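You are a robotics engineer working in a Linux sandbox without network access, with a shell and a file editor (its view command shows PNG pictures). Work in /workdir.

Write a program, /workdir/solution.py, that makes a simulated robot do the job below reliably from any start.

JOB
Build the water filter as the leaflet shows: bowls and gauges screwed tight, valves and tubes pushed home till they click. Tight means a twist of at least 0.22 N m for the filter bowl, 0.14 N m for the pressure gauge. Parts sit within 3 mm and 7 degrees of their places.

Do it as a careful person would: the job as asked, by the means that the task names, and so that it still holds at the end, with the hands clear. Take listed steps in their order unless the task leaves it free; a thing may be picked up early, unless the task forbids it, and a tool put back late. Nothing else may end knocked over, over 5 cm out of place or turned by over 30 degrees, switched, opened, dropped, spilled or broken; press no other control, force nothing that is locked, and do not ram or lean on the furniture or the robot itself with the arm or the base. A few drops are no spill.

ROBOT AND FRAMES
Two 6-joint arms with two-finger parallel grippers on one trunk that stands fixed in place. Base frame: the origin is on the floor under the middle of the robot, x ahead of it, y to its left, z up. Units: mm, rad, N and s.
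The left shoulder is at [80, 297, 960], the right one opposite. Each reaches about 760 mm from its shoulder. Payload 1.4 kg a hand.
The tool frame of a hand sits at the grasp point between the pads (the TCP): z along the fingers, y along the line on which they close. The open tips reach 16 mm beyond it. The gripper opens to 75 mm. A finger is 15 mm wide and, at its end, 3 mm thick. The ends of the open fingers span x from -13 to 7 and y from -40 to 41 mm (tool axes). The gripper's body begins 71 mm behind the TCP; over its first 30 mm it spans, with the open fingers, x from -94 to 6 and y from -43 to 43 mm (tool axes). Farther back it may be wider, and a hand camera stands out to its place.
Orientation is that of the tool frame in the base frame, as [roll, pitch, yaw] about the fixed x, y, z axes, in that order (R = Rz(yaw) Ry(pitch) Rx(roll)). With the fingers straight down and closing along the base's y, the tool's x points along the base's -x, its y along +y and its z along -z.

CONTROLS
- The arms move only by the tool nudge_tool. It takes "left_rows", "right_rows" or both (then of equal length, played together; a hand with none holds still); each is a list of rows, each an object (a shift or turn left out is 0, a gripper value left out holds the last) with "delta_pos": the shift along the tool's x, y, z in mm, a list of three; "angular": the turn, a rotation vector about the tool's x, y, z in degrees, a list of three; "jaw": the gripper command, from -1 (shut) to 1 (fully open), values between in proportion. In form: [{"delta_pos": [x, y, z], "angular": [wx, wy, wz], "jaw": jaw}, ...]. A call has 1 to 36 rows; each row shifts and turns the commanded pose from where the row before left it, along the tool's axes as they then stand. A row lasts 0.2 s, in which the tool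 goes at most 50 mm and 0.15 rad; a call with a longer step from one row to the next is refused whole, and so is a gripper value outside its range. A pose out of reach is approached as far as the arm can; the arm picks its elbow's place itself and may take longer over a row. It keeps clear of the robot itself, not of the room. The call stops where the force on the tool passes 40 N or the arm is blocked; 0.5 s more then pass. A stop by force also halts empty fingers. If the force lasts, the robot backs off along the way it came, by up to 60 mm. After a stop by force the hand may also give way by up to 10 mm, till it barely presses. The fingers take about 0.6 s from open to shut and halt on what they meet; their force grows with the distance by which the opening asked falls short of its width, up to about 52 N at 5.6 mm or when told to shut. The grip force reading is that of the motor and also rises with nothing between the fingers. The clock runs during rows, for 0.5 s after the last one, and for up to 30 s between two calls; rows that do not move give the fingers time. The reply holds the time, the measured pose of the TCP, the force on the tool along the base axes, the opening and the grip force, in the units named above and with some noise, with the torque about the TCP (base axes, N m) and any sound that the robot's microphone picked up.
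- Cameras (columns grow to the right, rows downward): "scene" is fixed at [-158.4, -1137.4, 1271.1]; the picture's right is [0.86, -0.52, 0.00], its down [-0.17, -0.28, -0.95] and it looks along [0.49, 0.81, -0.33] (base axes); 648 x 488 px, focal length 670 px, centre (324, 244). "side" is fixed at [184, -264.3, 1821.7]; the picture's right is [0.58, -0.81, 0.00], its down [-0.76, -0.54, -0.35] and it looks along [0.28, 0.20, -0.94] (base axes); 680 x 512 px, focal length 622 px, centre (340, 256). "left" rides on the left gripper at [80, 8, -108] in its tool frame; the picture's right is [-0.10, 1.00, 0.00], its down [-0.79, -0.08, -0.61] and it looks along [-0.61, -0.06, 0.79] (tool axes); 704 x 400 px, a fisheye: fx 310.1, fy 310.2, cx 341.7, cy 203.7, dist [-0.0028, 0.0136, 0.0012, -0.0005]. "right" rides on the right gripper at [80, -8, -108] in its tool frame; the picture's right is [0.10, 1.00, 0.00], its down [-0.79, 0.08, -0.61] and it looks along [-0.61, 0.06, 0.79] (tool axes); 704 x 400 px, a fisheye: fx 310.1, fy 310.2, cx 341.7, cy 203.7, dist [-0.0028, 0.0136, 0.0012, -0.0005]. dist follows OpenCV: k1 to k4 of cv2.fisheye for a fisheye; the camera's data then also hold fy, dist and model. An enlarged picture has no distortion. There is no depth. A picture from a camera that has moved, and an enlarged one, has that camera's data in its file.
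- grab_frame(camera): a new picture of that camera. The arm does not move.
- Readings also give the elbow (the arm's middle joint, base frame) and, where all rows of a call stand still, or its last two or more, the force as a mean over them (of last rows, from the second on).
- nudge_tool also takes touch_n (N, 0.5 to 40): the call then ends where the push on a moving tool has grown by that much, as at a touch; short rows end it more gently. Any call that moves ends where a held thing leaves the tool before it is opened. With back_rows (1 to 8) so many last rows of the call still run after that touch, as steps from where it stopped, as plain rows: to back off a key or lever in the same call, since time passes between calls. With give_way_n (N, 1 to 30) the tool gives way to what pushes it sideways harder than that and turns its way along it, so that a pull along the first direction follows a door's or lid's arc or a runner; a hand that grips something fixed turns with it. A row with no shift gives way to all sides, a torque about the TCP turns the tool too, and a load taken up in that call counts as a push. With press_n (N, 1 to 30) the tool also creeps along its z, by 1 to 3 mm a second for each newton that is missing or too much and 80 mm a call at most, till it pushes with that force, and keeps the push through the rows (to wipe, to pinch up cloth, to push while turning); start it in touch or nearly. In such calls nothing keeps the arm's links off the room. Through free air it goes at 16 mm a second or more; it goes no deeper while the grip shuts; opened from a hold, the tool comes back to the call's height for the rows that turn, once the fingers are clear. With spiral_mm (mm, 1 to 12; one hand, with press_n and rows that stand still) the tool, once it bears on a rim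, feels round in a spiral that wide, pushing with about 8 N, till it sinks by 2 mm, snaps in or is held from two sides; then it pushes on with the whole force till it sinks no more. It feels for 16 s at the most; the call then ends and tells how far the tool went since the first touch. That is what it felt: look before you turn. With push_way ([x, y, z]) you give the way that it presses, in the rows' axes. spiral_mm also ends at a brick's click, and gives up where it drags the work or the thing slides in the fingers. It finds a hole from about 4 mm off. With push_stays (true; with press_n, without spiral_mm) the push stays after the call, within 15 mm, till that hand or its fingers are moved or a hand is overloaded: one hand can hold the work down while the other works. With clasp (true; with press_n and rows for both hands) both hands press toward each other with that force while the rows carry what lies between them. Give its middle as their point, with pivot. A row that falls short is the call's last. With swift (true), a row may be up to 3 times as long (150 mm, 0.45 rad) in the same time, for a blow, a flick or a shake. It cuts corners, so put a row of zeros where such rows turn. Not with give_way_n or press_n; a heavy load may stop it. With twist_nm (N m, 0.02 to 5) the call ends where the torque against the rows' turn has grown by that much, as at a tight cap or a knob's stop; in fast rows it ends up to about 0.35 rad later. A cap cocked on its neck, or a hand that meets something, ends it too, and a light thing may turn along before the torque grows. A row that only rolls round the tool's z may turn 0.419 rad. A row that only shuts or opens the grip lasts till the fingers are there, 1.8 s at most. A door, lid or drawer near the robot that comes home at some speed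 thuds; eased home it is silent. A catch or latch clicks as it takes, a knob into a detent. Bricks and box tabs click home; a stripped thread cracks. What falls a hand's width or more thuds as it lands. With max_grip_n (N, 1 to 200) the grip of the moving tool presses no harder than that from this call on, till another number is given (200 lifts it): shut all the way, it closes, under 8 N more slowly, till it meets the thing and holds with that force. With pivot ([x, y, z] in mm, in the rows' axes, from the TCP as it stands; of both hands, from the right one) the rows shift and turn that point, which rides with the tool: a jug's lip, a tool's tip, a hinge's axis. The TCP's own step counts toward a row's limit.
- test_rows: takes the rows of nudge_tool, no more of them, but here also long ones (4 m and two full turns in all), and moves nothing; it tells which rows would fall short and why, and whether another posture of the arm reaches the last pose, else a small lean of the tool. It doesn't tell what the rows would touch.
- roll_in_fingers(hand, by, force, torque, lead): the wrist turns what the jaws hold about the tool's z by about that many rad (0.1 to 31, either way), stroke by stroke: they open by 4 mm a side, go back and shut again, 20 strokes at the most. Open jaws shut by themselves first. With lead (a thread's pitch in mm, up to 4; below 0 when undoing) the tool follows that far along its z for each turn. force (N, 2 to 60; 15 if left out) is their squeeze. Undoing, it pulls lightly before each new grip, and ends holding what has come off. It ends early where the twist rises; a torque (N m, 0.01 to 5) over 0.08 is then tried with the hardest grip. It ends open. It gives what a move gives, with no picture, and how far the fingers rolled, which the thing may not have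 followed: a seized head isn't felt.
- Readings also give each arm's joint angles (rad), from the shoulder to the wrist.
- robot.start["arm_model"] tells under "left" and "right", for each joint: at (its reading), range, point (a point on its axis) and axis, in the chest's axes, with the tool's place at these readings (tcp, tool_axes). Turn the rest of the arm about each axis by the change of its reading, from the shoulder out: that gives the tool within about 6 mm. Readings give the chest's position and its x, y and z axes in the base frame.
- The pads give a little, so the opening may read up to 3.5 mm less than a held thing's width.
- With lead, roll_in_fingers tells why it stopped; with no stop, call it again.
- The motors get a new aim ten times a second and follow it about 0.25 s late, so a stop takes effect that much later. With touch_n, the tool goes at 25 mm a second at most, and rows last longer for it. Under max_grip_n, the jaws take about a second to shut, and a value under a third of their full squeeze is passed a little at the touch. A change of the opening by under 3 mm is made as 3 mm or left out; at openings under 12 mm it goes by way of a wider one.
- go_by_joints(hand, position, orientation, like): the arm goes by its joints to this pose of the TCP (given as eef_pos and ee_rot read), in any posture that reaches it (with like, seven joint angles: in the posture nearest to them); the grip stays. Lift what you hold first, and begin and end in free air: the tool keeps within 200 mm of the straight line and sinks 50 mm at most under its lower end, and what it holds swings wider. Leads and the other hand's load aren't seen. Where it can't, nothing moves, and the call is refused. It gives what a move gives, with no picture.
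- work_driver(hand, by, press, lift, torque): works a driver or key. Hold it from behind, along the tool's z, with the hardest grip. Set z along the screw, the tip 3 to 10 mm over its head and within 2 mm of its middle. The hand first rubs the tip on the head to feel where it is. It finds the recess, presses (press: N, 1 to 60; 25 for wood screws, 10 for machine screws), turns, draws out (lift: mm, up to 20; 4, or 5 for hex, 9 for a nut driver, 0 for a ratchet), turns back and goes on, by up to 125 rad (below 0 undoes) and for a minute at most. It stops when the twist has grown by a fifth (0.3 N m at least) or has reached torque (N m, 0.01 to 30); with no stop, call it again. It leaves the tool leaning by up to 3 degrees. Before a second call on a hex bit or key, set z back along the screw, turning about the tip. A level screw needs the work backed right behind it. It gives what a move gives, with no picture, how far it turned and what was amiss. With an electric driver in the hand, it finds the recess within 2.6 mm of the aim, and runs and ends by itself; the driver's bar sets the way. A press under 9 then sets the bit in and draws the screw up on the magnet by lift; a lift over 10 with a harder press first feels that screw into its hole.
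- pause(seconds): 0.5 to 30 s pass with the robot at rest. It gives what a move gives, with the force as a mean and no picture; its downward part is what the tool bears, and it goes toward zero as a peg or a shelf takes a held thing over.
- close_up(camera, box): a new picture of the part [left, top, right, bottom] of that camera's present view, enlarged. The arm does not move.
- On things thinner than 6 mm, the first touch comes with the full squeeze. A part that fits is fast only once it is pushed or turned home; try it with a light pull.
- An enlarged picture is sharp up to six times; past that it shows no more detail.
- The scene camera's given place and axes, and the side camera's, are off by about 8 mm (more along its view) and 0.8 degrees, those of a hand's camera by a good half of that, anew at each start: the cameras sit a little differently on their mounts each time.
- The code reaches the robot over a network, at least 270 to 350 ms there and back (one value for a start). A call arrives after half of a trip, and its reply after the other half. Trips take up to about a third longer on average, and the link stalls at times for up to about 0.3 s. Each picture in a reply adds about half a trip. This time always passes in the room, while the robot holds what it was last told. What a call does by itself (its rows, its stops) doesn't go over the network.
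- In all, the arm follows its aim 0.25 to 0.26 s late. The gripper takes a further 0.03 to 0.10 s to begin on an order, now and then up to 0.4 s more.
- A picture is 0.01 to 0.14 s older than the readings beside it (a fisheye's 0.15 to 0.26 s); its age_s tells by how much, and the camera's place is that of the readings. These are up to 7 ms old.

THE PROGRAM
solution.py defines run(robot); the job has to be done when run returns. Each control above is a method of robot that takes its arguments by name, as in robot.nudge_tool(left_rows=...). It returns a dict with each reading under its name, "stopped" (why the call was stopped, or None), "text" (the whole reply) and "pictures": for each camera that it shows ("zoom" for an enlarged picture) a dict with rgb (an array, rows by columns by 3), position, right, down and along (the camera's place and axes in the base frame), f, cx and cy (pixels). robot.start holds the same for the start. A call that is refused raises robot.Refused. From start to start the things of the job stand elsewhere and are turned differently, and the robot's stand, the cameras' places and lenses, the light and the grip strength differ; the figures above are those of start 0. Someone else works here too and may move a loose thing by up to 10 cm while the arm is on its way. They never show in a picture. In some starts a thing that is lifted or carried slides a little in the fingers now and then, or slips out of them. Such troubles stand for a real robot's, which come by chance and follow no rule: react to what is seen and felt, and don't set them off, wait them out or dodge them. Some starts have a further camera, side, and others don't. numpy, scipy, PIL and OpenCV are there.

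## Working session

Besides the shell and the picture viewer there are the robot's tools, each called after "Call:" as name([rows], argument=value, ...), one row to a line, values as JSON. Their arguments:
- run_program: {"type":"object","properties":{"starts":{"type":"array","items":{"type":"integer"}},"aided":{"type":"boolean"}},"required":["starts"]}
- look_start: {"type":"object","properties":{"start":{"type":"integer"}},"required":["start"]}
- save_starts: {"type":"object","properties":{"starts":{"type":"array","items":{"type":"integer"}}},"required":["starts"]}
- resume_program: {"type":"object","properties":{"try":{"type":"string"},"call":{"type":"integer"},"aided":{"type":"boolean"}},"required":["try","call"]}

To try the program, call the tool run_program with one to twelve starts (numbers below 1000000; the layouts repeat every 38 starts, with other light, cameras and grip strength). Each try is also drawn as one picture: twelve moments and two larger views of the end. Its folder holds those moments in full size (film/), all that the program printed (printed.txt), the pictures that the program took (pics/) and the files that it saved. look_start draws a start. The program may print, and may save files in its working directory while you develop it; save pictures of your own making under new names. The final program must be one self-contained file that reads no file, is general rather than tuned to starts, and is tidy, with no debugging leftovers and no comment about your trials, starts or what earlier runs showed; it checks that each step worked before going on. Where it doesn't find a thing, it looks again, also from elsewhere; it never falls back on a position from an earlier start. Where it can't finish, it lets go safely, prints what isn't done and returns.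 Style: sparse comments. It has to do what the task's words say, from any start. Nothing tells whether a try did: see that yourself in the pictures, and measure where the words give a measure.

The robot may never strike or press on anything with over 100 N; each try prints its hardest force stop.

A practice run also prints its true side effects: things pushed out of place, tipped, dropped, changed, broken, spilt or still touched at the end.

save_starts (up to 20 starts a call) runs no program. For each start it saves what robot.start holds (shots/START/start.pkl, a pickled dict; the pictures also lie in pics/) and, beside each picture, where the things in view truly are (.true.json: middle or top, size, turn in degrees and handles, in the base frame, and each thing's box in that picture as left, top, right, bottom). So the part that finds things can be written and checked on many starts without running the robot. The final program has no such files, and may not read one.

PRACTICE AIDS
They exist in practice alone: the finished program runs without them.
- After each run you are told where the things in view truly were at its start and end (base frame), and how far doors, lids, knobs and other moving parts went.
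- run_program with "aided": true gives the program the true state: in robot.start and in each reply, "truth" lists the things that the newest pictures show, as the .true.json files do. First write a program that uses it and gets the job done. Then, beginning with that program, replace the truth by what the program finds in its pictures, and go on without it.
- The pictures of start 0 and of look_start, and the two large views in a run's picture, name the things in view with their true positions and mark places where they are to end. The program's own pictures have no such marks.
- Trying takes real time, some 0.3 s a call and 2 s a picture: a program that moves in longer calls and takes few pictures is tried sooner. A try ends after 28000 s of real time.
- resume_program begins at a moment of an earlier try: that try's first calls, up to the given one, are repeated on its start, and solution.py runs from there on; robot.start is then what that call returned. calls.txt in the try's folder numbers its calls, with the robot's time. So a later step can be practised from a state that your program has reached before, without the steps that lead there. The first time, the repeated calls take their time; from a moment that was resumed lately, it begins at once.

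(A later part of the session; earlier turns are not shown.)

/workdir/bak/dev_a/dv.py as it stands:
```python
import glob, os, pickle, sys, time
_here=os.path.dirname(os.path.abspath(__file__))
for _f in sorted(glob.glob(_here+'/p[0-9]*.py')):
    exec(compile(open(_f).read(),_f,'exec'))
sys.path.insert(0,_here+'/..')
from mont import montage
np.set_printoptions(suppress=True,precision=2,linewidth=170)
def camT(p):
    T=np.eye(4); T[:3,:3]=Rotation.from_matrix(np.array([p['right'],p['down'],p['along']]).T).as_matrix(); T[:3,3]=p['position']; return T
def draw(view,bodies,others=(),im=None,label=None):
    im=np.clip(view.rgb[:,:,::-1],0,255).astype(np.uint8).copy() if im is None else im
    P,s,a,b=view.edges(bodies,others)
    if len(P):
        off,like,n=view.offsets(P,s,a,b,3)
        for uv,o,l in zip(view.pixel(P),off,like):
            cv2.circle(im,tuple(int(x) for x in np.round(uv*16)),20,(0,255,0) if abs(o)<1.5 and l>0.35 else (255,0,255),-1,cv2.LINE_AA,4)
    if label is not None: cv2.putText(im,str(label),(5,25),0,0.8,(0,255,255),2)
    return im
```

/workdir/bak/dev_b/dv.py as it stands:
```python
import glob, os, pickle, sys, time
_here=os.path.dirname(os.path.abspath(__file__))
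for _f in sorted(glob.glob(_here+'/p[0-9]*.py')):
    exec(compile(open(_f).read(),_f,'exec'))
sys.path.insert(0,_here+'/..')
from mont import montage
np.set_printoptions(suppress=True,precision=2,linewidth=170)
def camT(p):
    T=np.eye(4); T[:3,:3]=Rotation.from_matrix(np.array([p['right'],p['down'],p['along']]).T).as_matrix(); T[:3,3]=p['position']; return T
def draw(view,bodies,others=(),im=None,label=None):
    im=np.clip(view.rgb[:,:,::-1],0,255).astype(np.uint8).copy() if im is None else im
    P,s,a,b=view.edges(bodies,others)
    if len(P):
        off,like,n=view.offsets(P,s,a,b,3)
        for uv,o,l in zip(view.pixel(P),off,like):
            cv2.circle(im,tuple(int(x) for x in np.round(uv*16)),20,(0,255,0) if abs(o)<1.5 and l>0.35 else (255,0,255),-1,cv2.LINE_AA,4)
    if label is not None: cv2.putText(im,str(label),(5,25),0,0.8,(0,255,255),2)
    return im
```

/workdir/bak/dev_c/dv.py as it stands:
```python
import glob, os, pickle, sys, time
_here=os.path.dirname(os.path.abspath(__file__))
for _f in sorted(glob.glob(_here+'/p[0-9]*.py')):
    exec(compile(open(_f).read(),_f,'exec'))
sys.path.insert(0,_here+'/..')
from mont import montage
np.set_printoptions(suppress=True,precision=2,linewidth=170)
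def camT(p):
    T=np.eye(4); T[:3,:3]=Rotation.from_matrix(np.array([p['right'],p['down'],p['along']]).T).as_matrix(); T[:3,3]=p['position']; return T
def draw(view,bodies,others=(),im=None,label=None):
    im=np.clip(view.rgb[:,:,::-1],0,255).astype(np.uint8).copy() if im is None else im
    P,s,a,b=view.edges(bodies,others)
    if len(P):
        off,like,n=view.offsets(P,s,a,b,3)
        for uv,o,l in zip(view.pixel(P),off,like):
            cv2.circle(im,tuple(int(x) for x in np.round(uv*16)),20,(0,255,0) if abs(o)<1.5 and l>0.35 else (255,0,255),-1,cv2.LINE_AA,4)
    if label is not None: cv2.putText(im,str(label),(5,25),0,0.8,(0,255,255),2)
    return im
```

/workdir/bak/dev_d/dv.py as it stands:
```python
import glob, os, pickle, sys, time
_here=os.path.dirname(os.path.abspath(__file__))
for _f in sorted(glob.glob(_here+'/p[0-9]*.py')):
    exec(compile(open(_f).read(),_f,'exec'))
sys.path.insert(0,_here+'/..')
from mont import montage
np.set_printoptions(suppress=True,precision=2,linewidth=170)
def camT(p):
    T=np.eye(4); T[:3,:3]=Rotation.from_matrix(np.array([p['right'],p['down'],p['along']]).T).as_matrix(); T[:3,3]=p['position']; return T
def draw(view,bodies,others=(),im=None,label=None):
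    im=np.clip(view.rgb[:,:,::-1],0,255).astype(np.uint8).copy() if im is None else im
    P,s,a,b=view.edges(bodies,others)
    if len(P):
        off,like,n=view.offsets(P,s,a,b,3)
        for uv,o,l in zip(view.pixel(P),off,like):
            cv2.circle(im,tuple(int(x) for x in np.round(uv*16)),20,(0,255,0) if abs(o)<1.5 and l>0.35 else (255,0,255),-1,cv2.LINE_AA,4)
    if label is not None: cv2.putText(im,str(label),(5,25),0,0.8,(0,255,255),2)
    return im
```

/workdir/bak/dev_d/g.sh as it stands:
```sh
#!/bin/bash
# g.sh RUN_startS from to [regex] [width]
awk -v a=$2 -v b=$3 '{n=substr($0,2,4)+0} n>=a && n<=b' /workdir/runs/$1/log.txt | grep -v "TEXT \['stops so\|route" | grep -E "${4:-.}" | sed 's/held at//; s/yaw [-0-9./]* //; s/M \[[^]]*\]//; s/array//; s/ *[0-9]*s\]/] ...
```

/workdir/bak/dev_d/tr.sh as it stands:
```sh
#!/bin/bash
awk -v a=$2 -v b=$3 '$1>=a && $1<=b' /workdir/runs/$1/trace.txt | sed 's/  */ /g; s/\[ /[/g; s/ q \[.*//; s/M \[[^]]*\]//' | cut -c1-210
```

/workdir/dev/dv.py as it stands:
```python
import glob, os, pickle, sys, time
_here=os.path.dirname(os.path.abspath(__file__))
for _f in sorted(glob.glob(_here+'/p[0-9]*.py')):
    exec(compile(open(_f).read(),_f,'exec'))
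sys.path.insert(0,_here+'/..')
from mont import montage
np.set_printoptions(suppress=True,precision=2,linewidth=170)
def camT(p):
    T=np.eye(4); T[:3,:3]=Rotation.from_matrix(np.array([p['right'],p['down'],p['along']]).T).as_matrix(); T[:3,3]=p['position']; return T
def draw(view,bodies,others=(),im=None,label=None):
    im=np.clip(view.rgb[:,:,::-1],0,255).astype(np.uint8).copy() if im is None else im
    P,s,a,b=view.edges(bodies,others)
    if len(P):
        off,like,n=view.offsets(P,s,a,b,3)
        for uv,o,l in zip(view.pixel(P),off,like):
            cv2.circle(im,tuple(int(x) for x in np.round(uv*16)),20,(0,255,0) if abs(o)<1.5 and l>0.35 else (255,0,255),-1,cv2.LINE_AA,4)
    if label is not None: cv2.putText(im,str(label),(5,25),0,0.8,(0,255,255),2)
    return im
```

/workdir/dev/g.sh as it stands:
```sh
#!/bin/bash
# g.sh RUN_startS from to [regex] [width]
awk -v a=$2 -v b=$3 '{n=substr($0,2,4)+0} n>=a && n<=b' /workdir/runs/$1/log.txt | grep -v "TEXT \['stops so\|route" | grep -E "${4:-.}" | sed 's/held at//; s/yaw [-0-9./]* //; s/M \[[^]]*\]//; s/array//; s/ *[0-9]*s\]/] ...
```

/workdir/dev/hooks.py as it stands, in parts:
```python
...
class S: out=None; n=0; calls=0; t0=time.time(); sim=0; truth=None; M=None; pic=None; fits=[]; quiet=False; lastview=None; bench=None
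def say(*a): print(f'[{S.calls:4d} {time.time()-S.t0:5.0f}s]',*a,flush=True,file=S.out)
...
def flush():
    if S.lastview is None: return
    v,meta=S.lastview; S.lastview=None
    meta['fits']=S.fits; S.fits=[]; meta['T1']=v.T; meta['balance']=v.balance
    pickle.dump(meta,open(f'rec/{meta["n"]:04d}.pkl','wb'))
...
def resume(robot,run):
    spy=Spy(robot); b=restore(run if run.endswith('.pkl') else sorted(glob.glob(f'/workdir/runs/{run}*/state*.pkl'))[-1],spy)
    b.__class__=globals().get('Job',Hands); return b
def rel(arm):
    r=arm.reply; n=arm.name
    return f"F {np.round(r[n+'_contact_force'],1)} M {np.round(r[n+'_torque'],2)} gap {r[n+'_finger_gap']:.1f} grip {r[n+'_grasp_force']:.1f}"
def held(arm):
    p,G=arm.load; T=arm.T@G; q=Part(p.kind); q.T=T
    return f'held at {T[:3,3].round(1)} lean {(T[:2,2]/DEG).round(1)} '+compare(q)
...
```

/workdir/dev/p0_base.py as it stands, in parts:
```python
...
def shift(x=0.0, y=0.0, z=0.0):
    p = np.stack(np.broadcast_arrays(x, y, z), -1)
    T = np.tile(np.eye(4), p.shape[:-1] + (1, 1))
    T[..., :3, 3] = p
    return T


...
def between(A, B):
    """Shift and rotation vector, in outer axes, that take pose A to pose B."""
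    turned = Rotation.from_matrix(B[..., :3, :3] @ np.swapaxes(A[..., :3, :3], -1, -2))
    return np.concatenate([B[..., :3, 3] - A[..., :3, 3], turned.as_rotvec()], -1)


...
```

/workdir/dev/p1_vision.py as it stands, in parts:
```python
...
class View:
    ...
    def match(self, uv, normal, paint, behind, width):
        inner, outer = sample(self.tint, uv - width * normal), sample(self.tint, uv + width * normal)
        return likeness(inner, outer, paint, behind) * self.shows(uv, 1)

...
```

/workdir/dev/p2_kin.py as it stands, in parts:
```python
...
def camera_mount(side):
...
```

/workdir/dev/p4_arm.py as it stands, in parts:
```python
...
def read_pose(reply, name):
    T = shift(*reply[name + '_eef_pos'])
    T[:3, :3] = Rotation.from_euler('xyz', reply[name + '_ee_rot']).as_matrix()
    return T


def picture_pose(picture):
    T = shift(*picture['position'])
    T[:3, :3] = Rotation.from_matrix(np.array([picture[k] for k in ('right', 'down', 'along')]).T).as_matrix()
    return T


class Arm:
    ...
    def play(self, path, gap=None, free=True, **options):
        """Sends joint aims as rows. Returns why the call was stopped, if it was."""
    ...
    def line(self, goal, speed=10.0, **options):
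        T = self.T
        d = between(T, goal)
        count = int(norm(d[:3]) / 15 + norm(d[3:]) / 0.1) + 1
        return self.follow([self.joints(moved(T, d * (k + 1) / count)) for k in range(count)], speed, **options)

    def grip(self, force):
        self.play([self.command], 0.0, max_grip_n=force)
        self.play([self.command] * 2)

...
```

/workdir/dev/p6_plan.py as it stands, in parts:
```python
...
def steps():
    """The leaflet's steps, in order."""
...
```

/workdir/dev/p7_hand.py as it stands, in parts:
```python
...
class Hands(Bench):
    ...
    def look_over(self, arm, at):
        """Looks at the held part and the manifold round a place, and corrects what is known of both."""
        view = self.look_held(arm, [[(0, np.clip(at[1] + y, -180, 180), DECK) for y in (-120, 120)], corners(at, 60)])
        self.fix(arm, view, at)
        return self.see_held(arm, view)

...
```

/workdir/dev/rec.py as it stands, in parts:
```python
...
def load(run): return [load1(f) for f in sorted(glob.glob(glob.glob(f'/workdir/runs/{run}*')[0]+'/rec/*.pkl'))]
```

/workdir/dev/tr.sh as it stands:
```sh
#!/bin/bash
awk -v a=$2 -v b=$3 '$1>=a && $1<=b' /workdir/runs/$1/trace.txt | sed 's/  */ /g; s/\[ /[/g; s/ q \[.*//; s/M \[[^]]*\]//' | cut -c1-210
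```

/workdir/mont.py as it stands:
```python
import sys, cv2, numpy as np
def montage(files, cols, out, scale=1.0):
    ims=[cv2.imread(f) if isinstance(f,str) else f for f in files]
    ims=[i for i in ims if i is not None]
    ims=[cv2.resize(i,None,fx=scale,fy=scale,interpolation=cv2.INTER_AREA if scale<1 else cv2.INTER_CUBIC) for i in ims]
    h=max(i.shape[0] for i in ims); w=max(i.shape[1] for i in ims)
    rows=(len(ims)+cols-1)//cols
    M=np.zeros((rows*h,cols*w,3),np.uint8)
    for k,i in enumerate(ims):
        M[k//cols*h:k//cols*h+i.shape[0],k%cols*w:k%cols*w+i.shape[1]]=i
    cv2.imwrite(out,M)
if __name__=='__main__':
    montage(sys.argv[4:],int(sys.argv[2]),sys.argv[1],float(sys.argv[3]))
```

Call:
resume_program(try="049_start41", call=101, aided=true)

```text
start 41: the program crashed; ended at 160 s after 5 calls; force stops 0; side effects: none; picture: runs/052_start41/film.png
truly, at the start (base frame, mm): bowl gasket middle [365.0, 73.0, 755.0], turned -90.0 degrees; sediment cartridge middle [477.0, 387.0, 782.0], turned -14.0 degrees; bowl gasket middle [365.0, -15.0, 755.0], turned -90.0 degrees; carbon cartridge middle [409.0, 202.0, 782.0], turned -73.0 degrees; bowl gasket middle [365.0, -103.0, 755.0], turned -90.0 degrees; polishing cartridge middle [301.0, 312.0, 782.0], turned 3.0 degrees; filter bowl middle [361.0, -469.0, 767.0], turned 143.0 degrees; filter bowl middle [324.0, -341.0, 767.0], turned -166.0 degrees; filter bowl middle [539.0, -248.0, 767.0], turned 163.0 degrees; pressure gauge middle [551.0, 189.0, 757.0], turned -168.0 degrees; inlet valve middle [327.0, 213.0, 751.0], turned -163.0 degrees; inlet tube middle [442.0, -380.0, 781.0], turned -90.0 degrees; pressure gauge middle [356.0, 412.0, 757.0],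 turned 0.0 degrees; outlet valve middle [370.0, -205.0, 751.0], turned -128.0 degrees; outlet tube middle [498.0, -380.0, 781.0], turned -90.0 degrees
truly, at the end (base frame, mm): bowl gasket middle [522.0, 63.0, 785.0], turned -23.0 degrees; sediment cartridge middle [477.0, 387.0, 782.0], turned -14.0 degrees; bowl gasket middle [365.0, -15.0, 755.0], turned -90.0 degrees; carbon cartridge middle [409.0, 202.0, 782.0], turned -73.0 degrees; bowl gasket middle [365.0, -103.0, 755.0], turned -90.0 degrees; polishing cartridge middle [301.0, 312.0, 782.0], turned 3.0 degrees; filter bowl middle [361.0, -469.0, 767.0], turned 143.0 degrees; filter bowl middle [324.0, -341.0, 767.0], turned -166.0 degrees; filter bowl middle [539.0, -248.0, 767.0], turned 163.0 degrees; pressure gauge middle [551.0, 189.0, 757.0], turned -168.0 degrees; inlet valve middle [327.0, 213.0, 751.0], turned -163.0 degrees; inlet tube middle [442.0, -380.0, 781.0], turned -90.0 degrees; pressure gauge middle [356.0, 412.0, 757.0], turned 0.0 degrees; outlet valve middle [370.0, -205.0, 751.0], turned -128.0 degrees; outlet tube middle [498.0, -380.0, 781.0], turned -90.0 degrees; leaflet middle [704.0, -15.0, 873.0], turned -90.0 degrees
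Traceback (most recent call last):
  File "solution.py", line 8, in run
    b.align(a,shift(z=seat.entry+7)@goal)
    ~~~~~~~^^^^^^^^^^^^^^^^^^^^^^^^^^^^^^
  File "/workdir/dev/p7_hand.py", line 137, in align
    arm.settle(goal @ inv(arm.load[1]), 1.5 if turn else 2.5, arm.load[1][:3, 3])
    ~~~~~~~~~~^^^^^^^^^^^^^^^^^^^^^^^^^^^^^^^^^^^^^^^^^^^^^^^^^^^^^^^^^^^^^^^^^^^
  File "/workdir/dev/hooks.py", line 61, in <lambda>
    old=getattr(cls,name); setattr(cls,name,lambda *a,**k: f(old,*a,**k)); return f
                                                           ~^^^^^^^^^^^^
  File "/workdir/dev/hooks.py", line 142, in _
    n=S.calls; r=old(arm,goal,tol,point,*a,**k)
                 ~~~^^^^^^^^^^^^^^^^^^^^^^^^^^^
  File "/workdir/dev/p4_arm.py", line 244, in settle
    self.ease(norm(d[:3]) > max(10, 0.7 * last) or (self.line(goal) if far else self.hop(goal, point, back)))
                                                                                ~~~~~~~~^^^^^^^^^^^^^^^^^^^
  File "/workdir/dev/hooks.py", line 61, in <lambda>
    old=getattr(cls,name); setattr(cls,name,lambda *a,**k: f(old,*a,**k)); return f
                                                           ~^^^^^^^^^^^^
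  File "/workdir/dev/hooks.py", line 166, in _
    r=old(arm,goal,point,back,**k)
  File "/workdir/dev/p4_arm.py", line 228, in hop
    return self.play(aims, **options)
           ~~~~~~~~~^^^^^^^^^^^^^^^^^
  File "/workdir/dev/hooks.py", line 42, in <lambda>
    @(lambda f:(setattr(Arm,'play',(lambda old:lambda *a,**k:f(old,*a,**k))(Arm.play)),f)[1])
                                                             ~^^^^^^^^^^^^
  File "/workdir/dev/hooks.py", line 45, in _trace
    try: return old(a,path,gap,free,**k)
                ~~~^^^^^^^^^^^^^^^^^^^^^
  File "/workdir/dev/p4_arm.py", line 156, in play
    self.note(self.robot.nudge_tool(**{self.name + '_rows': rows[k:k + 36]}, **options))
    ~~~~~~~~~^^^^^^^^^^^^^^^^^^^^^^^^^^^^^^^^^^^^^^^^^^^^^^^^^^^^^^^^^^^^^^^^^^^^^^^^^^^
  File "/workdir/dev/p4_arm.py", line 49, in note
    raise Trouble(f'the {part.kind.name} slipped out of the fingers')
dv.Trouble: the gasket slipped out of the fingers
```

```bash
cd /workdir; cat runs/052_start41/log.txt | cut -c1-220; dev/tr.sh 052_start41 0 200; dev/g.sh 049_start41 79 104; dev/tr.sh 049_start41 95 110
```

```text
[ 101    88s] held at [ 7.9 78.1 76.8] lean [-0.2  0.6] err [1.8 1.1 3.8] yaw 108/-28.0 tilt 0.6/1 F [-5.   2.8  0.5] M [-0.04 -0.03 -0.1 ] gap 31.6 grip 4.7
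[ 105    95s]    NUDGED bowl gasket [ 6. 79. 54.] by [ 1.  1. -2.] yaw 0.0 tilt 1
[ 105    95s]    see_held 0.9777777777777777 held at [ 7.3 79.7 48.7] lean [-0.3  0.4] err [ 0.3 -0.3 -0.3] yaw 129/-28.0 tilt 0.6/1
[ 106    98s]    NUDGED bowl gasket [ 7. 80. 52.] by [ 0. -2. -7.] yaw 5.0 tilt 27
[ 106    98s]    STOP nudge_tool stopped in row 5 (left hand): the held thing left the tool; the commanded pose is now the measured one
102 l follow<line<settle 6 at [4.6 80. 66.8] moved [0.7 2. -22.1 0.8 0. 0.2] short [2.5 2.2 0.3 0.2 -0.3 -0.2] F [1.4 -0.6 2. ]  gap 53.0 grip 31.9 room 4.9
106 l hop<settle<align 9 at [10.9 79.1 80.6] moved [2.7 -0.3 -0.1 -0.2 -0.4 -0. ] short [-0.9 0.5 -9.2 0.4 -0.1 -0.4] F [-1.5 0.9 0.4]  gap 29.2 grip 0.0 room 8.9
[ 79] see bowl True (([-187.8, -328.2, 26.9]), 'err [ 2.3 -2.4 -0.1] tilt 89.5/91')
[ 79] surveyed; lost []
[ 79] plan gasket at [-149. 88. 15.] c4.2 left h3 t20 285 seat 2.4s
[ 83] see gasket True (([-148. , -1. , 15.1]), 'err [ 2. -1. 0.1] tilt 0.3/0')
[ 83] see inlet valve True (([-191.3, 226.8, 9.2]), 'err [3.6 0.4 2.3] tilt 90.0/90')
[ 83] see carbon cartridge True (([-106.4, 215.3, 44.5]), 'err [-0.4 -1.7 2.5] tilt 0.2/0')
[ 83] see gasket True (([-148.5, 87.6, 14.8]), 'err [ 1.5 -0.4 -0.2] tilt 0.1/0')
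[ 87] see gasket True (([-149.3, 86.1, 14.9]), 'err [ 0.7 -1.9 -0.1] tilt 0.6/0')
[ 90] see gasket True (([-149.3, 86. , 14.9]), 'err [ 0.7 -2. -0.1] tilt 0.6/0')
[ 99] grip F [ 0.6 -0.3 0.6] gap 35.0 grip 9.6
[ 104] see_held 0.9855072463768116 [ 9.1 78.4 51.2] lean [-0.7 0.8] err [ 1.1 0.4 -0.8] tilt 1.0/1
95 l follow<line<settle 4 at [-147.6 90.1 25. ] moved [4. -2.6 -12.1 -0.2 -0.3 0.1] short [1. -0.7 -0.5 0.2 -0.2 0.5] F [-2.4 2.4 1.4]  gap 69.0 grip 0.1 room 8.2
96 l creep<hover<settle 2 at [-148.2 89.4 24.9] moved [-0.6 -0.7 -0.1 0.1 -0.1 -0. ] short [1.1 -0.4 -0.6 -0. -0.2 0.4] F [-3.3 2.7 1.3]  gap 69.0 grip 0.1 room 8.8
97 l creep<hover<settle 2 at [-149.4 89. 24.7] moved [-1.2 -0.4 -0.2 0.1 0.1 -0. ] short [1.3 -0.1 -0.7 -0.1 -0.2 0.4] F [1.9 -0.4 0.5]  gap 69.0 grip 0.0 room 10.1
98 l grip<take<place 1 at [-151.5 89.3 24. ] moved [-2.1 0.3 -0.6 0.1 0.4 -0.1] short [3.6 -0.1 -0. -0.1 -0.7 0.5] F [1.1 0.5 0.9]  gap 35.0 grip 9.6 room -0.9
99 l grip<take<place 2 at [-151.4 89.3 24.1] moved [0.1 -0.1 0. -0. -0. -0. ] short [-0. 1.6 -0.5 0.4 0. 0.4] F [0.6 -0.3 0.6]  gap 35.0 grip 9.6 room -0.8
100 l follow<line<lift 7 at [-151.1 89.2 51.7] moved [0.3 -0.1 27.6 -0. -0.2 -0.2] short [-2.1 0.2 2.7 0.3 0.5 0.2] F [0. -0.4 -3.9]  gap 31.6 grip 4.9 room 22.2
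101 l follow<travel<bring 16 at [3.9 78. 89. ] moved [155. -11.2 37.3 -0.1 -0. 59.9] short [-2.1 1.6 -3. 0.9 0.8 0.7] F [-5. 2.8 0.5]  gap 31.6 grip 4.7 room 11.2
102 l follow<line<settle 6 at [5.6 79.3 67.7] moved [1.6 1.3 -21.2 0.6 -0.2 0.6] short [0.9 1.2 -0.6 0.1 0. 0.4] F [-5.8 2.7 0.2]  gap 53.0 grip 25.9 room 4.5
105 l creep<hover<settle 2 at [5.7 80.7 67.9] moved [-2.6 2.1 0.9 0. 0.1 0. ] short [-1. 1.2 1.4 0.1 -0.2 0.5] F [0.3 -0.7 -2.1]  gap 54.7 grip 7.9 room 6.7
106 l creep<hover<settle 2 at [5.3 82.2 69.2] moved [-0.4 1.5 1.3 -0. -0. 0.1] short [0.8 -0.6 3. -0.1 -0.6 0.4] F [4.4 -2.6 -1.6]  gap 54.7 grip 7.7 room 6.1
107 l creep<hover<settle 2 at [5.7 82.1 70. ] moved [0.4 -0.1 0.8 -0. -0.1 0. ] short [2.6 -0.3 4.2 -0.2 -0.8 0.5] F [8.2 -4.3 -1.4]  gap 54.7 grip 7.8 room 6.4
108 l creep<hover<settle 2 at [9.2 80.4 73.1] moved [3.4 -1.7 3.1 -0.3 -0.7 -0. ] short [0.5 0.5 2.5 -0. -0.3 0.5] F [-1.2 1.6 -2.2]  gap 54.7 grip 7.8 room 8.8
109 l creep<hover<settle 2 at [8.4 80.7 72.7] moved [-0.8 0.2 -0.4 0. 0.1 0.1] short [0.5 0.5 2.3 0.1 -0.3 0.4] F [0.7 0.4 -2. ]  gap 54.7 grip 7.6 room 8.5
```

```bash
cd /workdir; cat > /workdir/solution.py <<'E'
import sys
sys.path.insert(0,'/workdir/dev')
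from hooks import *
def run(robot):
    b=resume(robot,sorted(glob.glob('/workdir/runs/049_start41/state*.pkl'))[1]); S.quiet=True; S.hops=1
    a=next(a for a in b.arms if a.load); seat=b.steps[0][0]; goal=seat.T@rz(np.arctan2(b.held(a)[1,0],b.held(a)[0,0]))
    say(held(a),rel(a))
    try:
        for k in range(6):
            a.line(shift(z=-3.5)@a.T); a.play([a.command]*3); say(held(a),rel(a))
        b.look_over(a,goal[:3,3])
        for f in (12,20,30,20):
            a.grip(f); b.look_over(a,goal[:3,3])
        for k in range(7):
            a.line(shift(z=3.5)@a.T); a.play([a.command]*3); say(held(a),rel(a))
            if k%2: b.look_over(a,goal[:3,3])
        for k in range(7):
            a.line(shift(z=-3.5)@a.T); a.play([a.command]*3); say(held(a),rel(a))
        b.look_over(a,goal[:3,3])
    except Trouble as t: say(t)
    flush()
E
```

```text
(no output)
```

Call:
resume_program(try="049_start41", call=101, aided=true)

```text
start 41: the program ran to its end; ended at 204 s after 46 calls; force stops 0; side effects: none; picture: runs/053_start41/film.png
truly, at the start (base frame, mm): bowl gasket middle [365.0, 73.0, 755.0], turned -90.0 degrees; sediment cartridge middle [477.0, 387.0, 782.0], turned -14.0 degrees; bowl gasket middle [365.0, -15.0, 755.0], turned -90.0 degrees; carbon cartridge middle [409.0, 202.0, 782.0], turned -73.0 degrees; bowl gasket middle [365.0, -103.0, 755.0], turned -90.0 degrees; polishing cartridge middle [301.0, 312.0, 782.0], turned 3.0 degrees; filter bowl middle [361.0, -469.0, 767.0], turned 143.0 degrees; filter bowl middle [324.0, -341.0, 767.0], turned -166.0 degrees; filter bowl middle [539.0, -248.0, 767.0], turned 163.0 degrees; pressure gauge middle [551.0, 189.0, 757.0], turned -168.0 degrees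; inlet valve middle [327.0, 213.0, 751.0], turned -163.0 degrees; inlet tube middle [442.0, -380.0, 781.0], turned -90.0 degrees; pressure gauge middle [356.0, 412.0, 757.0], turned 0.0 degrees; outlet valve middle [370.0, -205.0, 751.0], turned -128.0 degrees; outlet tube middle [498.0, -380.0, 781.0], turned -90.0 degrees
truly, at the end (base frame, mm): bowl gasket middle [524.0, 63.0, 785.0], turned -21.0 degrees; sediment cartridge middle [477.0, 387.0, 782.0], turned -14.0 degrees; bowl gasket middle [365.0, -15.0, 755.0], turned -90.0 degrees; carbon cartridge middle [409.0, 202.0, 782.0], turned -73.0 degrees; bowl gasket middle [365.0, -103.0, 755.0], turned -90.0 degrees; polishing cartridge middle [301.0, 312.0, 782.0], turned 3.0 degrees; filter bowl middle [361.0, -469.0, 767.0], turned 143.0 degrees; filter bowl middle [324.0, -341.0, 767.0], turned -166.0 degrees; filter bowl middle [539.0, -248.0, 767.0], turned 163.0 degrees; pressure gauge middle [551.0, 189.0, 757.0], turned -168.0 degrees; inlet valve middle [327.0, 213.0, 751.0], turned -163.0 degrees; inlet tube middle [442.0, -380.0, 781.0], turned -90.0 degrees; pressure gauge middle [356.0, 412.0, 757.0], turned 0.0 degrees; outlet valve middle [370.0, -205.0, 751.0], turned -128.0 degrees; outlet tube middle [498.0, -380.0, 781.0], turned -90.0 degrees; leaflet middle [704.0, -15.0, 873.0], turned -90.0 degrees
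```

```bash
cd /workdir; dev/g.sh 053_start41 0 999 . 170
```

```text
[ 101] [ 7.9 78.1 76.8] lean [-0.2 0.6] err [1.8 1.1 3.8] tilt 0.6/1 F [-5. 2.8 0.5] gap 31.6 grip 4.7
[ 103] [ 9.1 78.2 72.9] lean [-0.6 0.5] err [2.1 1.2 3.9] tilt 0.8/1 F [-2.7 1.1 1.7] gap 31.6 grip 4.7
[ 104] NUDGED bowl gasket [ 7. 77. 72.] by [ 1. 1. -3.] tilt 1
[ 105] [10.1 78.4 70. ] lean [-0.6 0.6] err [2. 0.4 4. ] tilt 0.8/1 F [-1.6 1. 1.4] gap 31.6 grip 4.3
[ 106] NUDGED bowl gasket [ 8. 78. 69.] by [ 0. 0. -6.] tilt 1
[ 107] NUDGED bowl gasket [ 8. 78. 63.] by [ 3. -1. 2.] tilt 2
[ 107] [13.1 77.1 65.7] lean [-1.1 0.8] err [2. 0.2 3.7] tilt 1.3/2 F [-8.9 4.1 0.4] gap 54.7 grip 8.0
[ 108] NUDGED bowl gasket [11. 77. 65.] by [-2. 1. -6.] tilt 2
[ 109] [10.6 78.4 59.7] lean [-0.8 0.7] err [1.5 0.4 3.7] tilt 1.0/2 F [ 1.4 -1.1 0.9] gap 54.7 grip 7.3
[ 110] NUDGED bowl gasket [ 9. 78. 59.] by [ 0. 0. -2.] tilt 2
[ 111] [10.7 78.3 57.4] lean [-0.9 0.8] err [1.6 0.3 3.4] tilt 1.2/2 F [-1.4 0.1 1.9] gap 54.7 grip 7.3
[ 112] NUDGED bowl gasket [ 9. 78. 57.] by [-1. 0. -5.] tilt 2
[ 113] [10.1 78.5 52.9] lean [-0.9 0.8] err [2.1 0.6 3.9] tilt 1.2/2 F [ 0.8 -1.2 3.3] gap 54.7 grip 7.6
[ 115] see_held 0.9642857142857143 [ 8.7 78. 48.1] lean [-0.9 1.3] err [ 0.7 0.1 -0.9] tilt 1.6/2
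[ 117] grip F [-7.9 4.3 1.2] gap 54.4 grip 10.0
[ 119] see_held 0.9492753623188406 [ 8.8 78.1 48.1] lean [-0.8 1.3] err [ 0.7 0.2 -0.9] tilt 1.5/2
[ 121] grip F [-7.7 4.2 1.6] gap 54.4 grip 20.0
[ 123] see_held 0.935251798561151 [ 8.9 78.2 48. ] lean [-0.8 1.2] err [ 0.8 0.2 -1. ] tilt 1.4/2
[ 125] grip F [-7.7 4.3 1.2] gap 54.4 grip 31.7
[ 127] see_held 0.9347826086956522 [ 8.9 78.3 47.9] lean [-0.7 1.1] err [ 0.8 0.3 -1.1] tilt 1.3/1
[ 129] grip F [ 3.1 -2.1 3. ] gap 54.4 grip 21.4
[ 131] see_held 0.9416666666666667 [ 8.6 78.9 47.1] lean [-0.8 1.1] err [ 0.6 -0. -0.9] tilt 1.4/2
[ 132] NUDGED bowl gasket [ 8. 78. 52.] by [ 3. -1. 2.] tilt 2
[ 133] [ 8.4 78.8 50.6] lean [-0.7 1.1] err [-2.6 1.8 -0.4] tilt 1.3/2 F [-7.6 4.6 0.3] gap 54.4 grip 21.3
[ 134] NUDGED bowl gasket [11. 77. 54.] by [0. 0. 3.] tilt 1
[ 135] [ 8.8 78.8 53.2] lean [-0.6 1. ] err [-2.3 1.9 -0.8] tilt 1.1/1 F [-5.2 3. -0.4] gap 54.4 grip 21.2
[ 137] see_held 0.9652777777777778 [12. 77.3 52.8] lean [-1.1 1.1] err [ 0.9 0.4 -1.2] tilt 1.6/1
[ 138] NUDGED bowl gasket [11. 77. 57.] by [ 4. -2. 5.] tilt 2
[ 139] [12.3 76.9 58. ] lean [-1. 1.2] err [-2.8 2. -1. ] tilt 1.6/2 F [-7.9 3.9 0.6] gap 54.4 grip 20.9
[ 141] [11.9 77.2 59.9] lean [-0.8 1. ] err [-2.2 1.2 -0.1] tilt 1.3/1 F [-3.6 1.8 -1.3] gap 54.4 grip 21.4
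[ 143] see_held 0.9791666666666666 [15. 75.8 59.5] lean [-0.8 1. ] err [ 1. -0.2 -0.5] tilt 1.3/1
[ 144] NUDGED bowl gasket [15. 75. 62.] by [ 4. -1. 4.] tilt 2
[ 144] STOP nudge_tool stopped in row 2 (left hand): the held thing left the tool
[ 145] [16. 75.2 65.4] lean [-1. 1.1] err [-2. 1.2 2.4] tilt 1.5/2 F [ 0. 0.4 -0.2] gap 54.1 grip 22.5
[ 146] NUDGED bowl gasket [19. 74. 66.] by [ 1. -2. -2.] tilt 4
[ 147] NUDGED bowl gasket [20. 72. 64.] by [-11. 6. -19.] tilt 27
[ 147] STOP nudge_tool stopped in row 1 (left hand): the held thing left the tool
[ 147] the gasket slipped out of the fingers
```

```bash
cd /workdir; dev/tr.sh 053_start41 112 146 | cut -c1-150; cd dev; python3 - <<'E'
from dv import *
for f in sorted(glob.glob('/workdir/runs/053_start41/rec/*.pkl')):
    d=pickle.load(open(f,'rb')); print(d['n'],d['tool'][:3,3],(d['q']/DEG).round(2),{k:(np.round(v,3) if not isinstance(v,str) else v) for k,v in d['pic'].items()})
E
grep -n "^1[123][0-9]" ../runs/053_start41/calls.txt | head -5; head -c 1500 ../runs/053_start41/calls.txt
```

```text
112 l follow<line 2 at [6.1 78.4 65. ] moved [-0.5 0.2 -4.5 0. 0.1 -0. ] short [1.6 -1. -0.2 -0.2 -0.3 -0. ] F [-0.5 0.5 1.4]  gap 54.7 grip 8.0 room 
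113 l 3 at [6.1 78.4 64.9] moved [-0.1 0. -0. 0. 0. -0. ] short [1.4 -0.9 -0.7 -0.1 -0.3 0. ] F [0.8 -1.2 3.3]  gap 54.7 grip 7.6 room 4.2
116 l grip 1 at [5. 79.7 63.7] moved [-3. 1.4 -0. 0.1 0.2 -0.1] short [1.4 -0.8 -0.4 -0.2 -0.4 -0. ] F [-9.1 4.5 0.8]  gap 54.4 grip 9.6 room 5.0
117 l grip 2 at [5. 79.7 63.7] moved [0. 0. 0. 0. 0. 0.] short [1.5 -0.9 0.2 -0.2 -0.4 -0. ] F [-7.9 4.3 1.2]  gap 54.4 grip 10.0 room 5.0
120 l grip 1 at [4.9 79.8 63.7] moved [-3.2 1.4 -0. 0.1 0.2 -0.1] short [1.6 -1. 0.4 -0.3 -0.5 0. ] F [-8.8 4.9 1.2]  gap 54.4 grip 20.1 room 5.1
121 l grip 2 at [4.9 79.8 63.7] moved [0. 0. 0. 0. 0. 0.] short [1.7 -1. 0.6 -0.3 -0.5 0. ] F [-7.7 4.2 1.6]  gap 54.4 grip 20.0 room 5.1
124 l grip 1 at [4.8 79.8 63.6] moved [-3.3 1.4 -0.1 0.1 0.3 -0.1] short [1.6 -1. 0.7 -0.3 -0.6 0. ] F [-9.5 4.5 0.6]  gap 54.4 grip 31.6 room 5.2
125 l grip 2 at [4.8 79.8 63.6] moved [0. 0. 0. 0. 0. 0.] short [1.7 -0.9 0.8 -0.3 -0.5 0. ] F [-7.7 4.3 1.2]  gap 54.4 grip 31.7 room 5.2
128 l grip 1 at [4.4 80.5 63. ] moved [-3.7 2. -0.6 0. -0. -0.1] short [2.3 -1.3 1.4 -0.3 -0.3 -0. ] F [3.6 -2.1 2.3]  gap 54.4 grip 21.1 room 5.7
129 l grip 2 at [4.4 80.5 63. ] moved [-0.1 0. 0. 0. -0. 0. ] short [2. -1.3 1.1 -0.3 -0.4 -0. ] F [3.1 -2.1 3. ]  gap 54.4 grip 21.4 room 5.7
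132 l follow<line 2 at [7.8 79. 66.4] moved [0.1 -0.2 3.6 0. 0.1 -0.1] short [-1.8 0.3 0.4 0.2 0.3 0.1] F [-7.8 5.2 0.4]  gap 54.4 grip 21.5 room 5.1
133 l 3 at [7.6 79.1 66.4] moved [-0.2 0.1 -0.1 0. 0.1 -0. ] short [-1.2 0.5 0.9 0.2 0.2 0.1] F [-7.6 4.6 0.3]  gap 54.4 grip 21.3 room 5.1
134 l follow<line 2 at [8.2 79. 69.1] moved [0.5 -0.1 2.7 0.1 0.1 0. ] short [-1.3 1.2 2.2 0. 0.2 0. ] F [-6.6 2.8 -0.1]  gap 54.4 grip 21.5 room 5.6
135 l 3 at [8. 79.1 68.9] moved [-0.2 0.1 -0.2 0. 0. -0. ] short [-1.2 0.7 1.7 0. 0.3 -0. ] F [-5.2 3. -0.4]  gap 54.4 grip 21.2 room 5.6
138 l follow<line 2 at [11.7 77.1 74. ] moved [0.6 -0.5 5.4 -0. 0. -0.1] short [-2.3 0.8 -1.5 0.3 0.3 0.1] F [-8.1 4.8 0. ]  gap 54.4 grip 21.2 room 8
139 l 3 at [11.4 77.2 73.8] moved [-0.3 0.1 -0.2 0. 0. 0. ] short [-1.5 0.7 -0.1 0.2 0.3 0.1] F [-7.9 3.9 0.6]  gap 54.4 grip 20.9 room 8.2
140 l follow<line 2 at [11. 77.4 75.6] moved [-0.4 0.2 1.8 0.1 0.2 -0. ] short [-1. -0.2 3.2 -0. 0. 0. ] F [-6.1 2. -0.9]  gap 54.4 grip 21.4 room 9.8
141 l 3 at [11. 77.4 75.7] moved [-0. 0. 0.1 0. 0. -0. ] short [-1.1 0.2 2.2 0. 0.2 0. ] F [-3.6 1.8 -1.3]  gap 54.4 grip 21.4 room 9.9
144 l follow<line 2 at [15.1 75.5 80.9] moved [0.9 -0.5 5.7 -0.1 -0.2 -0.1] short [-2.3 1.5 -1.9 0.3 0.6 0.2] F [0.6 -0.6 1.8]  gap 53.4 grip 26.8 roo
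145 l 3 at [15.1 75.5 81.1] moved [0. -0. 0.2 -0. -0. 0. ] short [-0. 0.1 -0.2 -0. -0. -0. ] F [0. 0.4 -0.2]  gap 54.1 grip 22.5 room 14.8
146 l follow<line 2 at [16.2 74.8 84.9] moved [1.1 -0.7 3.8 -0.1 -0.1 0. ] short [-2.4 1.1 1.2 0.3 0.3 -0.1] F [-5. 2.6 -1.3]  gap 48.6 grip 0.1 room 
115 [ 9.11 77.07 63.91] [-27.39  55.39  64.07  40.36   4.66  13.26] {'position': array([418. ,  96.7, 873.8]), 'right': array([0.32, 0.95, 0.03]), 'down': array([ 0.49, -0.19,  0.85]), 'along': array([ 0.81, -0.26, -0.53]), 'f': np.float64(540.4), 'cx': np.float64(333.8), 'cy': np.float64(405.6), 'age_s': np.float64(0.196)}
119 [ 8.13 78.18 63.66] [-27.38  55.49  63.9   40.48   4.65  13.24] {'position': array([418.2,  96.7, 873.8]), 'right': array([0.32, 0.95, 0.03]), 'down': array([ 0.49, -0.19,  0.85]), 'along': array([ 0.81, -0.26, -0.53]), 'f': np.float64(544.6), 'cx': np.float64(336.2), 'cy': np.float64(402.0), 'age_s': np.float64(0.19)}
123 [ 8.22 78.28 63.77] [-27.39  55.57  63.7   40.65   4.67  13.26] {'position': array([418.3,  96.5, 874. ]), 'right': array([0.32, 0.95, 0.03]), 'down': array([ 0.49, -0.19,  0.85]), 'along': array([ 0.81, -0.26, -0.53]), 'f': np.float64(545.1), 'cx': np.float64(336.2), 'cy': np.float64(400.2), 'age_s': np.float64(0.172)}
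127 [ 8.18 78.44 63.56] [-27.39  55.66  63.55  40.78   4.68  13.26] {'position': array([418.4,  96.5, 874. ]), 'right': array([0.32, 0.95, 0.03]), 'down': array([ 0.49, -0.19,  0.85]), 'along': array([ 0.81, -0.26, -0.53]), 'f': np.float64(545.1), 'cx': np.float64(336.2), 'cy': np.float64(400.2), 'age_s': np.float64(0.183)}
131 [ 7.79 79.11 63.12] [-27.4   55.38  64.23  40.25   4.8   13.26] {'position': array([417.7,  96.9, 873.2]), 'right': array([0.32, 0.95, 0.03]), 'down': array([ 0.49, -0.19,  0.85]), 'along': array([ 0.81, -0.26, -0.53]), 'f': np.float64(545.2), 'cx': np.float64(338.7), 'cy': np.float64(398.3), 'age_s': np.float64(0.169)}
137 [11.08 77.61 68.74] [-27.38  56.    61.66  42.28   4.84  13.27] {'position': array([421. ,  95.4, 879.2]), 'right': array([0.32, 0.95, 0.03]), 'down': array([ 0.49, -0.19,  0.85]), 'along': array([ 0.81, -0.26, -0.53]), 'f': np.float64(545.5), 'cx': np.float64(339.8), 'cy': np.float64(415.4), 'age_s': np.float64(0.184)}
143 [14.43 75.84 75.66] [-27.27  56.65  58.8   44.53   4.83  13.23] {'position': array([424.7,  94.5, 886.3]), 'right': array([0.32, 0.95, 0.03]), 'down': array([ 0.49, -0.19,  0.85]), 'along': array([ 0.81, -0.25, -0.53]), 'f': np.float64(545.5), 'cx': np.float64(338.6), 'cy': np.float64(430.6), 'age_s': np.float64(0.173)}
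110:110 166.2 s nudge_tool
111:111 167.6 s nudge_tool
112:112 168.8 s nudge_tool
113:113 170.2 s nudge_tool
114:114 170.5 s close_up
1 3.1 s nudge_tool
2 5.9 s nudge_tool
3 6.2 s close_up
4 6.7 s close_up
5 10.7 s nudge_tool
6 11.0 s close_up
7 11.4 s close_up
8 14.8 s nudge_tool
9 15.1 s close_up
10 15.6 s close_up
11 19.3 s nudge_tool
12 19.6 s close_up
13 20.1 s close_up
14 22.9 s nudge_tool
15 23.2 s close_up
16 23.6 s close_up
17 26.0 s nudge_tool
18 26.3 s close_up
19 26.8 s close_up
20 30.9 s nudge_tool
21 31.2 s close_up
22 31.7 s close_up
23 32.3 s close_up
24 37.6 s nudge_tool
25 41.4 s nudge_tool
26 41.7 s close_up
27 42.2 s close_up
28 45.5 s nudge_tool
29 45.8 s close_up
30 46.2 s close_up
31 50.0 s nudge_tool
32 50.2 s close_up
33 50.7 s close_up
34 54.6 s nudge_tool
35 54.9 s close_up
36 55.4 s close_up
37 59.6 s nudge_tool
38 59.9 s close_up
39 60.4 s close_up
40 63.0 s nudge_tool
41 63.3 s close_up
42 63.7 s close_up
43 66.9 s nudge_tool
44 67.2 s close_up
45 67.7 s close_up
46 68.3 s close_up
47 73.5 s nudge_tool
48 77.6 s nudge_tool
49 77.9 s close_up
50 78.3 s close_up
51 79.1 s close_up
52 79.8 s close_up
53 80.6 s close_up
54 82.1 s close_up
55 83.0 s close_up
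56 84.2 s close_up
57 85.1 s close_up
58 85.9 s close_up
59 86.6 s close_up
60 87.3 s close_up
61 90.7 s nudge_tool
62 90.9 s close_up
63 91.4 s close_up
64 92.5 s close_up
65 95.6 s nudge_tool
66 95.9 s close_up
67 96.3 s close_up
68 100.8 s nudge_tool
69 104.8 s nudge_tool
70 105.1 s close_up
71 105.5 s close_up
72 107.0 s close_up
73 107.6 s close_up
74 108.3 s close_up
75 111.2 s nudge_tool
76 111.5 s close_up
77 111.9 s clo
```

```bash
cd /workdir; ls shots | tr '\n' ' '; cd dev; python3 - <<'E'
from dv import *
for f in sorted(glob.glob('/workdir/shots/*/start.pkl'),key=lambda f:int(f.split('/')[-2]))[:14]:
    s=pickle.load(open(f,'rb'))
    print(f.split('/')[-2],*[(between(camera_mount(side),inv(read_pose(s,n))@picture_pose(s['pictures'][n]))/[1,1,1,DEG,DEG,DEG]).round(1) for n,side in (('left',1),('right',-1))])
E
cd /workdir; for s in 38 39 40 41 42 44 45 46 47 48; do echo -n "$s close_ups $(grep -c close_up runs/049_start$s/calls.txt) looks $(ls runs/049_start$s/rec | wc -l); "; done
```

```text
0 1 10 11 2 3 4 5 6 7 8 9 0 [-1.5  0.8  0.4  0.1 -0.  -0. ] [ 0.4 -0.6  1.8  0.1 -0.   0.1]
1 [-1.  -1.3  0.1 -0.1 -0.  -0.1] [0.2 1.1 1.4 0.  0.1 0. ]
2 [ 0.6 -1.4  0.5  0.  -0.1 -0.1] [-0.6  0.9  1.2  0.  -0.1  0. ]
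3 [ 0.6  0.9  0.2 -0.   0.  -0.1] [-0.6 -0.1  1.6  0.1 -0.1  0. ]
4 [-1.1 -0.2  0.4 -0.1 -0.1 -0.1] [ 0.3 -0.3  1.1  0.1 -0.   0.1]
5 [-0.5  0.8  0.4 -0.1 -0.  -0. ] [ 0.  -0.2  1.4 -0.  -0.   0.1]
6 [-0.5  0.8  0.4 -0.1 -0.  -0.1] [-0.1 -0.3  1.1 -0.  -0.1  0. ]
7 [-0.9  0.1  0.3 -0.1 -0.  -0. ] [ 0.3 -0.5  1.2  0.  -0.   0.1]
8 [-1.   1.   0.6 -0.1 -0.  -0.1] [-0.  -0.6  1.2  0.   0.   0. ]
9 [ 0.9  0.7  0.5 -0.   0.  -0.1] [-0.9  0.2  1.7  0.  -0.   0.1]
10 [-1.2 -1.1  0.3  0.1 -0.1 -0.1] [ 0.5  0.9  1.4  0.1 -0.1  0. ]
11 [-1.6 -0.1  0.4 -0.1 -0.1  0. ] [ 0.4 -0.2  1.4  0.  -0.   0.1]
38 close_ups 244 looks 140; 39 close_ups 199 looks 111; 40 close_ups 345 looks 228; 41 close_ups 377 looks 199; 42 close_ups 380 looks 231; 44 close_ups 486 looks 275; 45 close_ups 373 looks 208; 46 close_ups 467 looks 265; 47 close_ups 306 looks 166; 48 close_ups 329 looks 207; 
```

```bash
cd /workdir/dev; cat > dl.py <<'E'
from dv import *
import re
def deltas(run):
    tr={}
    for l in open(f'/workdir/runs/{run}/trace.txt'):
        m=re.match(r'(\d+) (.) .*? at \[([^]]*)\]',l); tr[int(m[1])]=(m[2],np.array(m[3].split(),float))
    out=[]; prev=0
    for f in sorted(glob.glob(f'/workdir/runs/{run}/rec/*.pkl')):
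        d=pickle.load(open(f,'rb')); n=max(k for k in tr if k<d['n'])
        if n>prev and tr[n][0]==d['hand'][0]: out.append((d['n'],d['hand'][0],d['n']-n,d['tool'][:3,3]-tr[n][1],d['tool'],d['q']))
        prev=d['n']
    return out
if __name__=='__main__':
    for run in sys.argv[1:]:
        o=deltas(run)
        for h in 'lr':
            x=[r for r in o if r[1]==h]; D=np.array([r[3] for r in x]); Dt=np.array([r[4][:3,:3].T@r[3] for r in x])
            print(run,h,len(x),'base',D.mean(0),D.std(0),'tool',Dt.mean(0),Dt.std(0))
    for r in o[20:60]: print(r[0],r[1],r[2],r[3].round(1),(r[4][:3,:3].T@r[3]).round(1),(r[5]/DEG).round(0))
E
python3 dl.py 049_start40 049_start42 049_start44 049_start41
```

```text
049_start40 l 124 base [ 0.2   0.25 -0.  ] [0.56 0.67 0.49] tool [-0.14  0.16  0.01] [0.72 0.56 0.46]
049_start40 r 73 base [-0.01 -0.25 -1.1 ] [0.43 0.36 0.49] tool [0.35 0.03 0.85] [0.69 0.51 0.5 ]
049_start42 l 67 base [-0.03 -0.66 -0.05] [0.44 0.53 0.47] tool [-0.25 -0.27  0.3 ] [0.61 0.62 0.39]
049_start42 r 125 base [ 0.41  0.46 -0.55] [0.36 0.48 0.68] tool [-0.29  0.16  0.71] [0.58 0.49 0.57]
049_start44 l 100 base [-1.08  0.46 -0.48] [0.3  0.29 0.49] tool [ 0.77 -0.08  0.1 ] [0.55 0.9  0.54]
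049_start44 r 121 base [ 0.96 -0.07 -0.78] [0.4  0.37 0.71] tool [-0.5  -0.24  1.02] [0.54 0.62 0.54]
049_start41 l 98 base [ 2.52 -1.28 -0.85] [0.61 0.92 0.65] tool [-2.28 -0.3   1.49] [0.96 1.26 0.56]
049_start41 r 78 base [-0.38  0.39 -1.74] [0.34 0.33 0.56] tool [0.3  0.49 1.64] [0.54 0.57 0.48]
87 l 2 [ 1.7 -2.9 -0.7] [-2.8  0.9  1.8] [-33.  27. 113.  27. -13. -39.]
90 l 2 [ 2.7 -1.6 -0.7] [-1.9  2.2  1.4] [-33.  27. 113.  26. -13. -39.]
104 l 2 [ 3.8 -2.  -0.5] [-3.8 -1.   1.9] [-27.  56.  62.  42.   5.  14.]
111 l 2 [ 3.4 -1.6  0.3] [-3.6 -0.7  1.1] [-27.  55.  62.  42.   5.  14.]
116 l 2 [ 3.2 -1.4 -0.8] [-3.  -0.6  1.8] [-28.  57.  58.  46.   6.  13.]
120 l 2 [ 2.9 -1.3 -0.4] [-2.8 -0.5  1.4] [-28.  57.  58.  46.   6.  13.]
127 l 2 [ 3.2 -1.6 -0.4] [-3.2 -0.7  1.5] [-28.  57.  58.  46.   6.  13.]
130 l 2 [ 2.8 -1.2 -0.2] [-2.8 -0.5  1.1] [-28.  57.  58.  46.   6.  13.]
139 l 2 [ 3.1 -1.4 -1.2] [-2.8 -0.6  2.2] [-27.  60.  56.  47.   6.  13.]
145 l 2 [ 3.2 -1.8 -0.1] [-3.3 -0.9  1.1] [-28.  53.  60.  50.   6.  13.]
148 l 2 [ 2.5 -0.3 -0.9] [-1.9 -1.3  1.3] [-25.  58.  40.  72.   4.  55.]
151 l 2 [ 2.4 -1.6  0.5] [-2.8 -0.9  0.4] [-26.  50.  58.  56.   1.  12.]
154 l 2 [ 2.1  0.3 -0.3] [-1.  -1.7  0.8] [-23.  34.  71.  60.   7.  91.]
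159 l 2 [ 2.  -0.4 -1.2] [-0.2 -1.6  1.7] [-23.  39.  74.  52.   8.  89.]
163 l 2 [ 2.5 -1.3 -1.2] [-2.4 -0.7  1.9] [-27.  59.  48.  59.   3.  13.]
167 l 2 [ 3.1 -1.5 -0.2] [-3.3 -0.6  1. ] [-27.  59.  49.  59.   3.  13.]
190 l 2 [ 2.7 -0.8 -0.1] [-2.2 -1.6  0.8] [-20.  45.  44.  77.  -2.  41.]
193 l 2 [ 3.  -1.4 -0.2] [-3.1 -1.2  0.7] [-25.  28.  72.  74.  -3.  22.]
197 r 2 [-0.5  0.5 -1.5] [0.6 0.6 1.4] [ 28.  19.  76.  76.  -1. -21.]
201 l 2 [ 2.8 -0.8 -0.8] [-1.  -1.9  2.1] [ 22.  41.  54.  64. -17.  29.]
204 l 2 [ 2.8 -1.  -0.7] [-3.  -0.2  0.8] [  3.  20.  82.  75.   4. -18.]
208 r 2 [-0.3  0.8 -1.9] [0.9 0.5 1.8] [-18.  17.  86.  70.  -1. -15.]
211 r 2 [-0.9  0.2 -4.7] [1.5 2.1 4. ] [  0.  40.  56.  64. -14.  22.]
215 l 2 [ 1.3 -2.7 -1.3] [-2.   1.7  2. ] [-26.  38.  66.  63.  -5. -79.]
218 l 2 [ 2.  -2.3 -0.6] [-2.8  1.   0.7] [-30.  27.  77.  75.  -2. -35.]
222 r 2 [-0.6  0.4 -1.7] [0.5 0.1 1.8] [ 19.  33.  73.  77.   6. -53.]
226 l 2 [ 3.2  0.2 -1. ] [-1.3 -2.   2.3] [17. 37. 72. 46. -8. 48.]
229 l 2 [ 1.8 -0.1 -1.2] [-1.1 -1.4  1.2] [14. 20. 85. 75.  1. 38.]
233 r 2 [-0.8  0.7 -1.6] [0.4 0.9 1.7] [-12.  28.  78.  74.   0.  29.]
236 r 2 [-0.1  0.5 -1.9] [0.6 0.8 1.8] [-10.  40.  57.  60.   1.  22.]
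240 l 2 [ 3.  -2.8 -0.9] [-3.1  1.5  2.4] [-38.  25.  83.  49.   9. -36.]
243 l 2 [ 2.3 -1.5 -1.8] [-2.8  0.6  1.6] [-31.  38.  70.  78.   2. -13.]
247 r 2 [-0.6  0.9 -1.8] [-0.8  0.7  1.8] [34. 26. 81. 68.  1. 53.]
251 l 2 [ 1.8  0.3 -0.9] [-0.4 -1.4  1.4] [ 6. 45. 46. 71. 10. 69.]
254 l 2 [ 2.1  0.8 -0.9] [-1.2 -1.7  1.3] [ 19.   8. 111.  54.  -0.  59.]
258 r 2 [-0.5  0.5 -1.7] [0.7 0.8 1.5] [ -5.  13. 103.  56. -12.  -2.]
261 r 2 [-0.3  0.  -1.3] [ 0.8 -0.6  0.9] [ -8.  28.  90.  25. -14. -47.]
265 l 2 [ 2.4 -1.  -0.8] [-1.7 -1.7  1.3] [-31.  56.  41.  73.  14.  48.]
268 l 2 [ 2.6 -2.3 -0.6] [-3.5 -0.2  0.6] [-32.  45.  62.  74.   1.  -4.]
272 r 2 [-0.3  0.4 -1.5] [0.4 0.4 1.5] [ 23.  33.  77.  65.   1. -31.]
```

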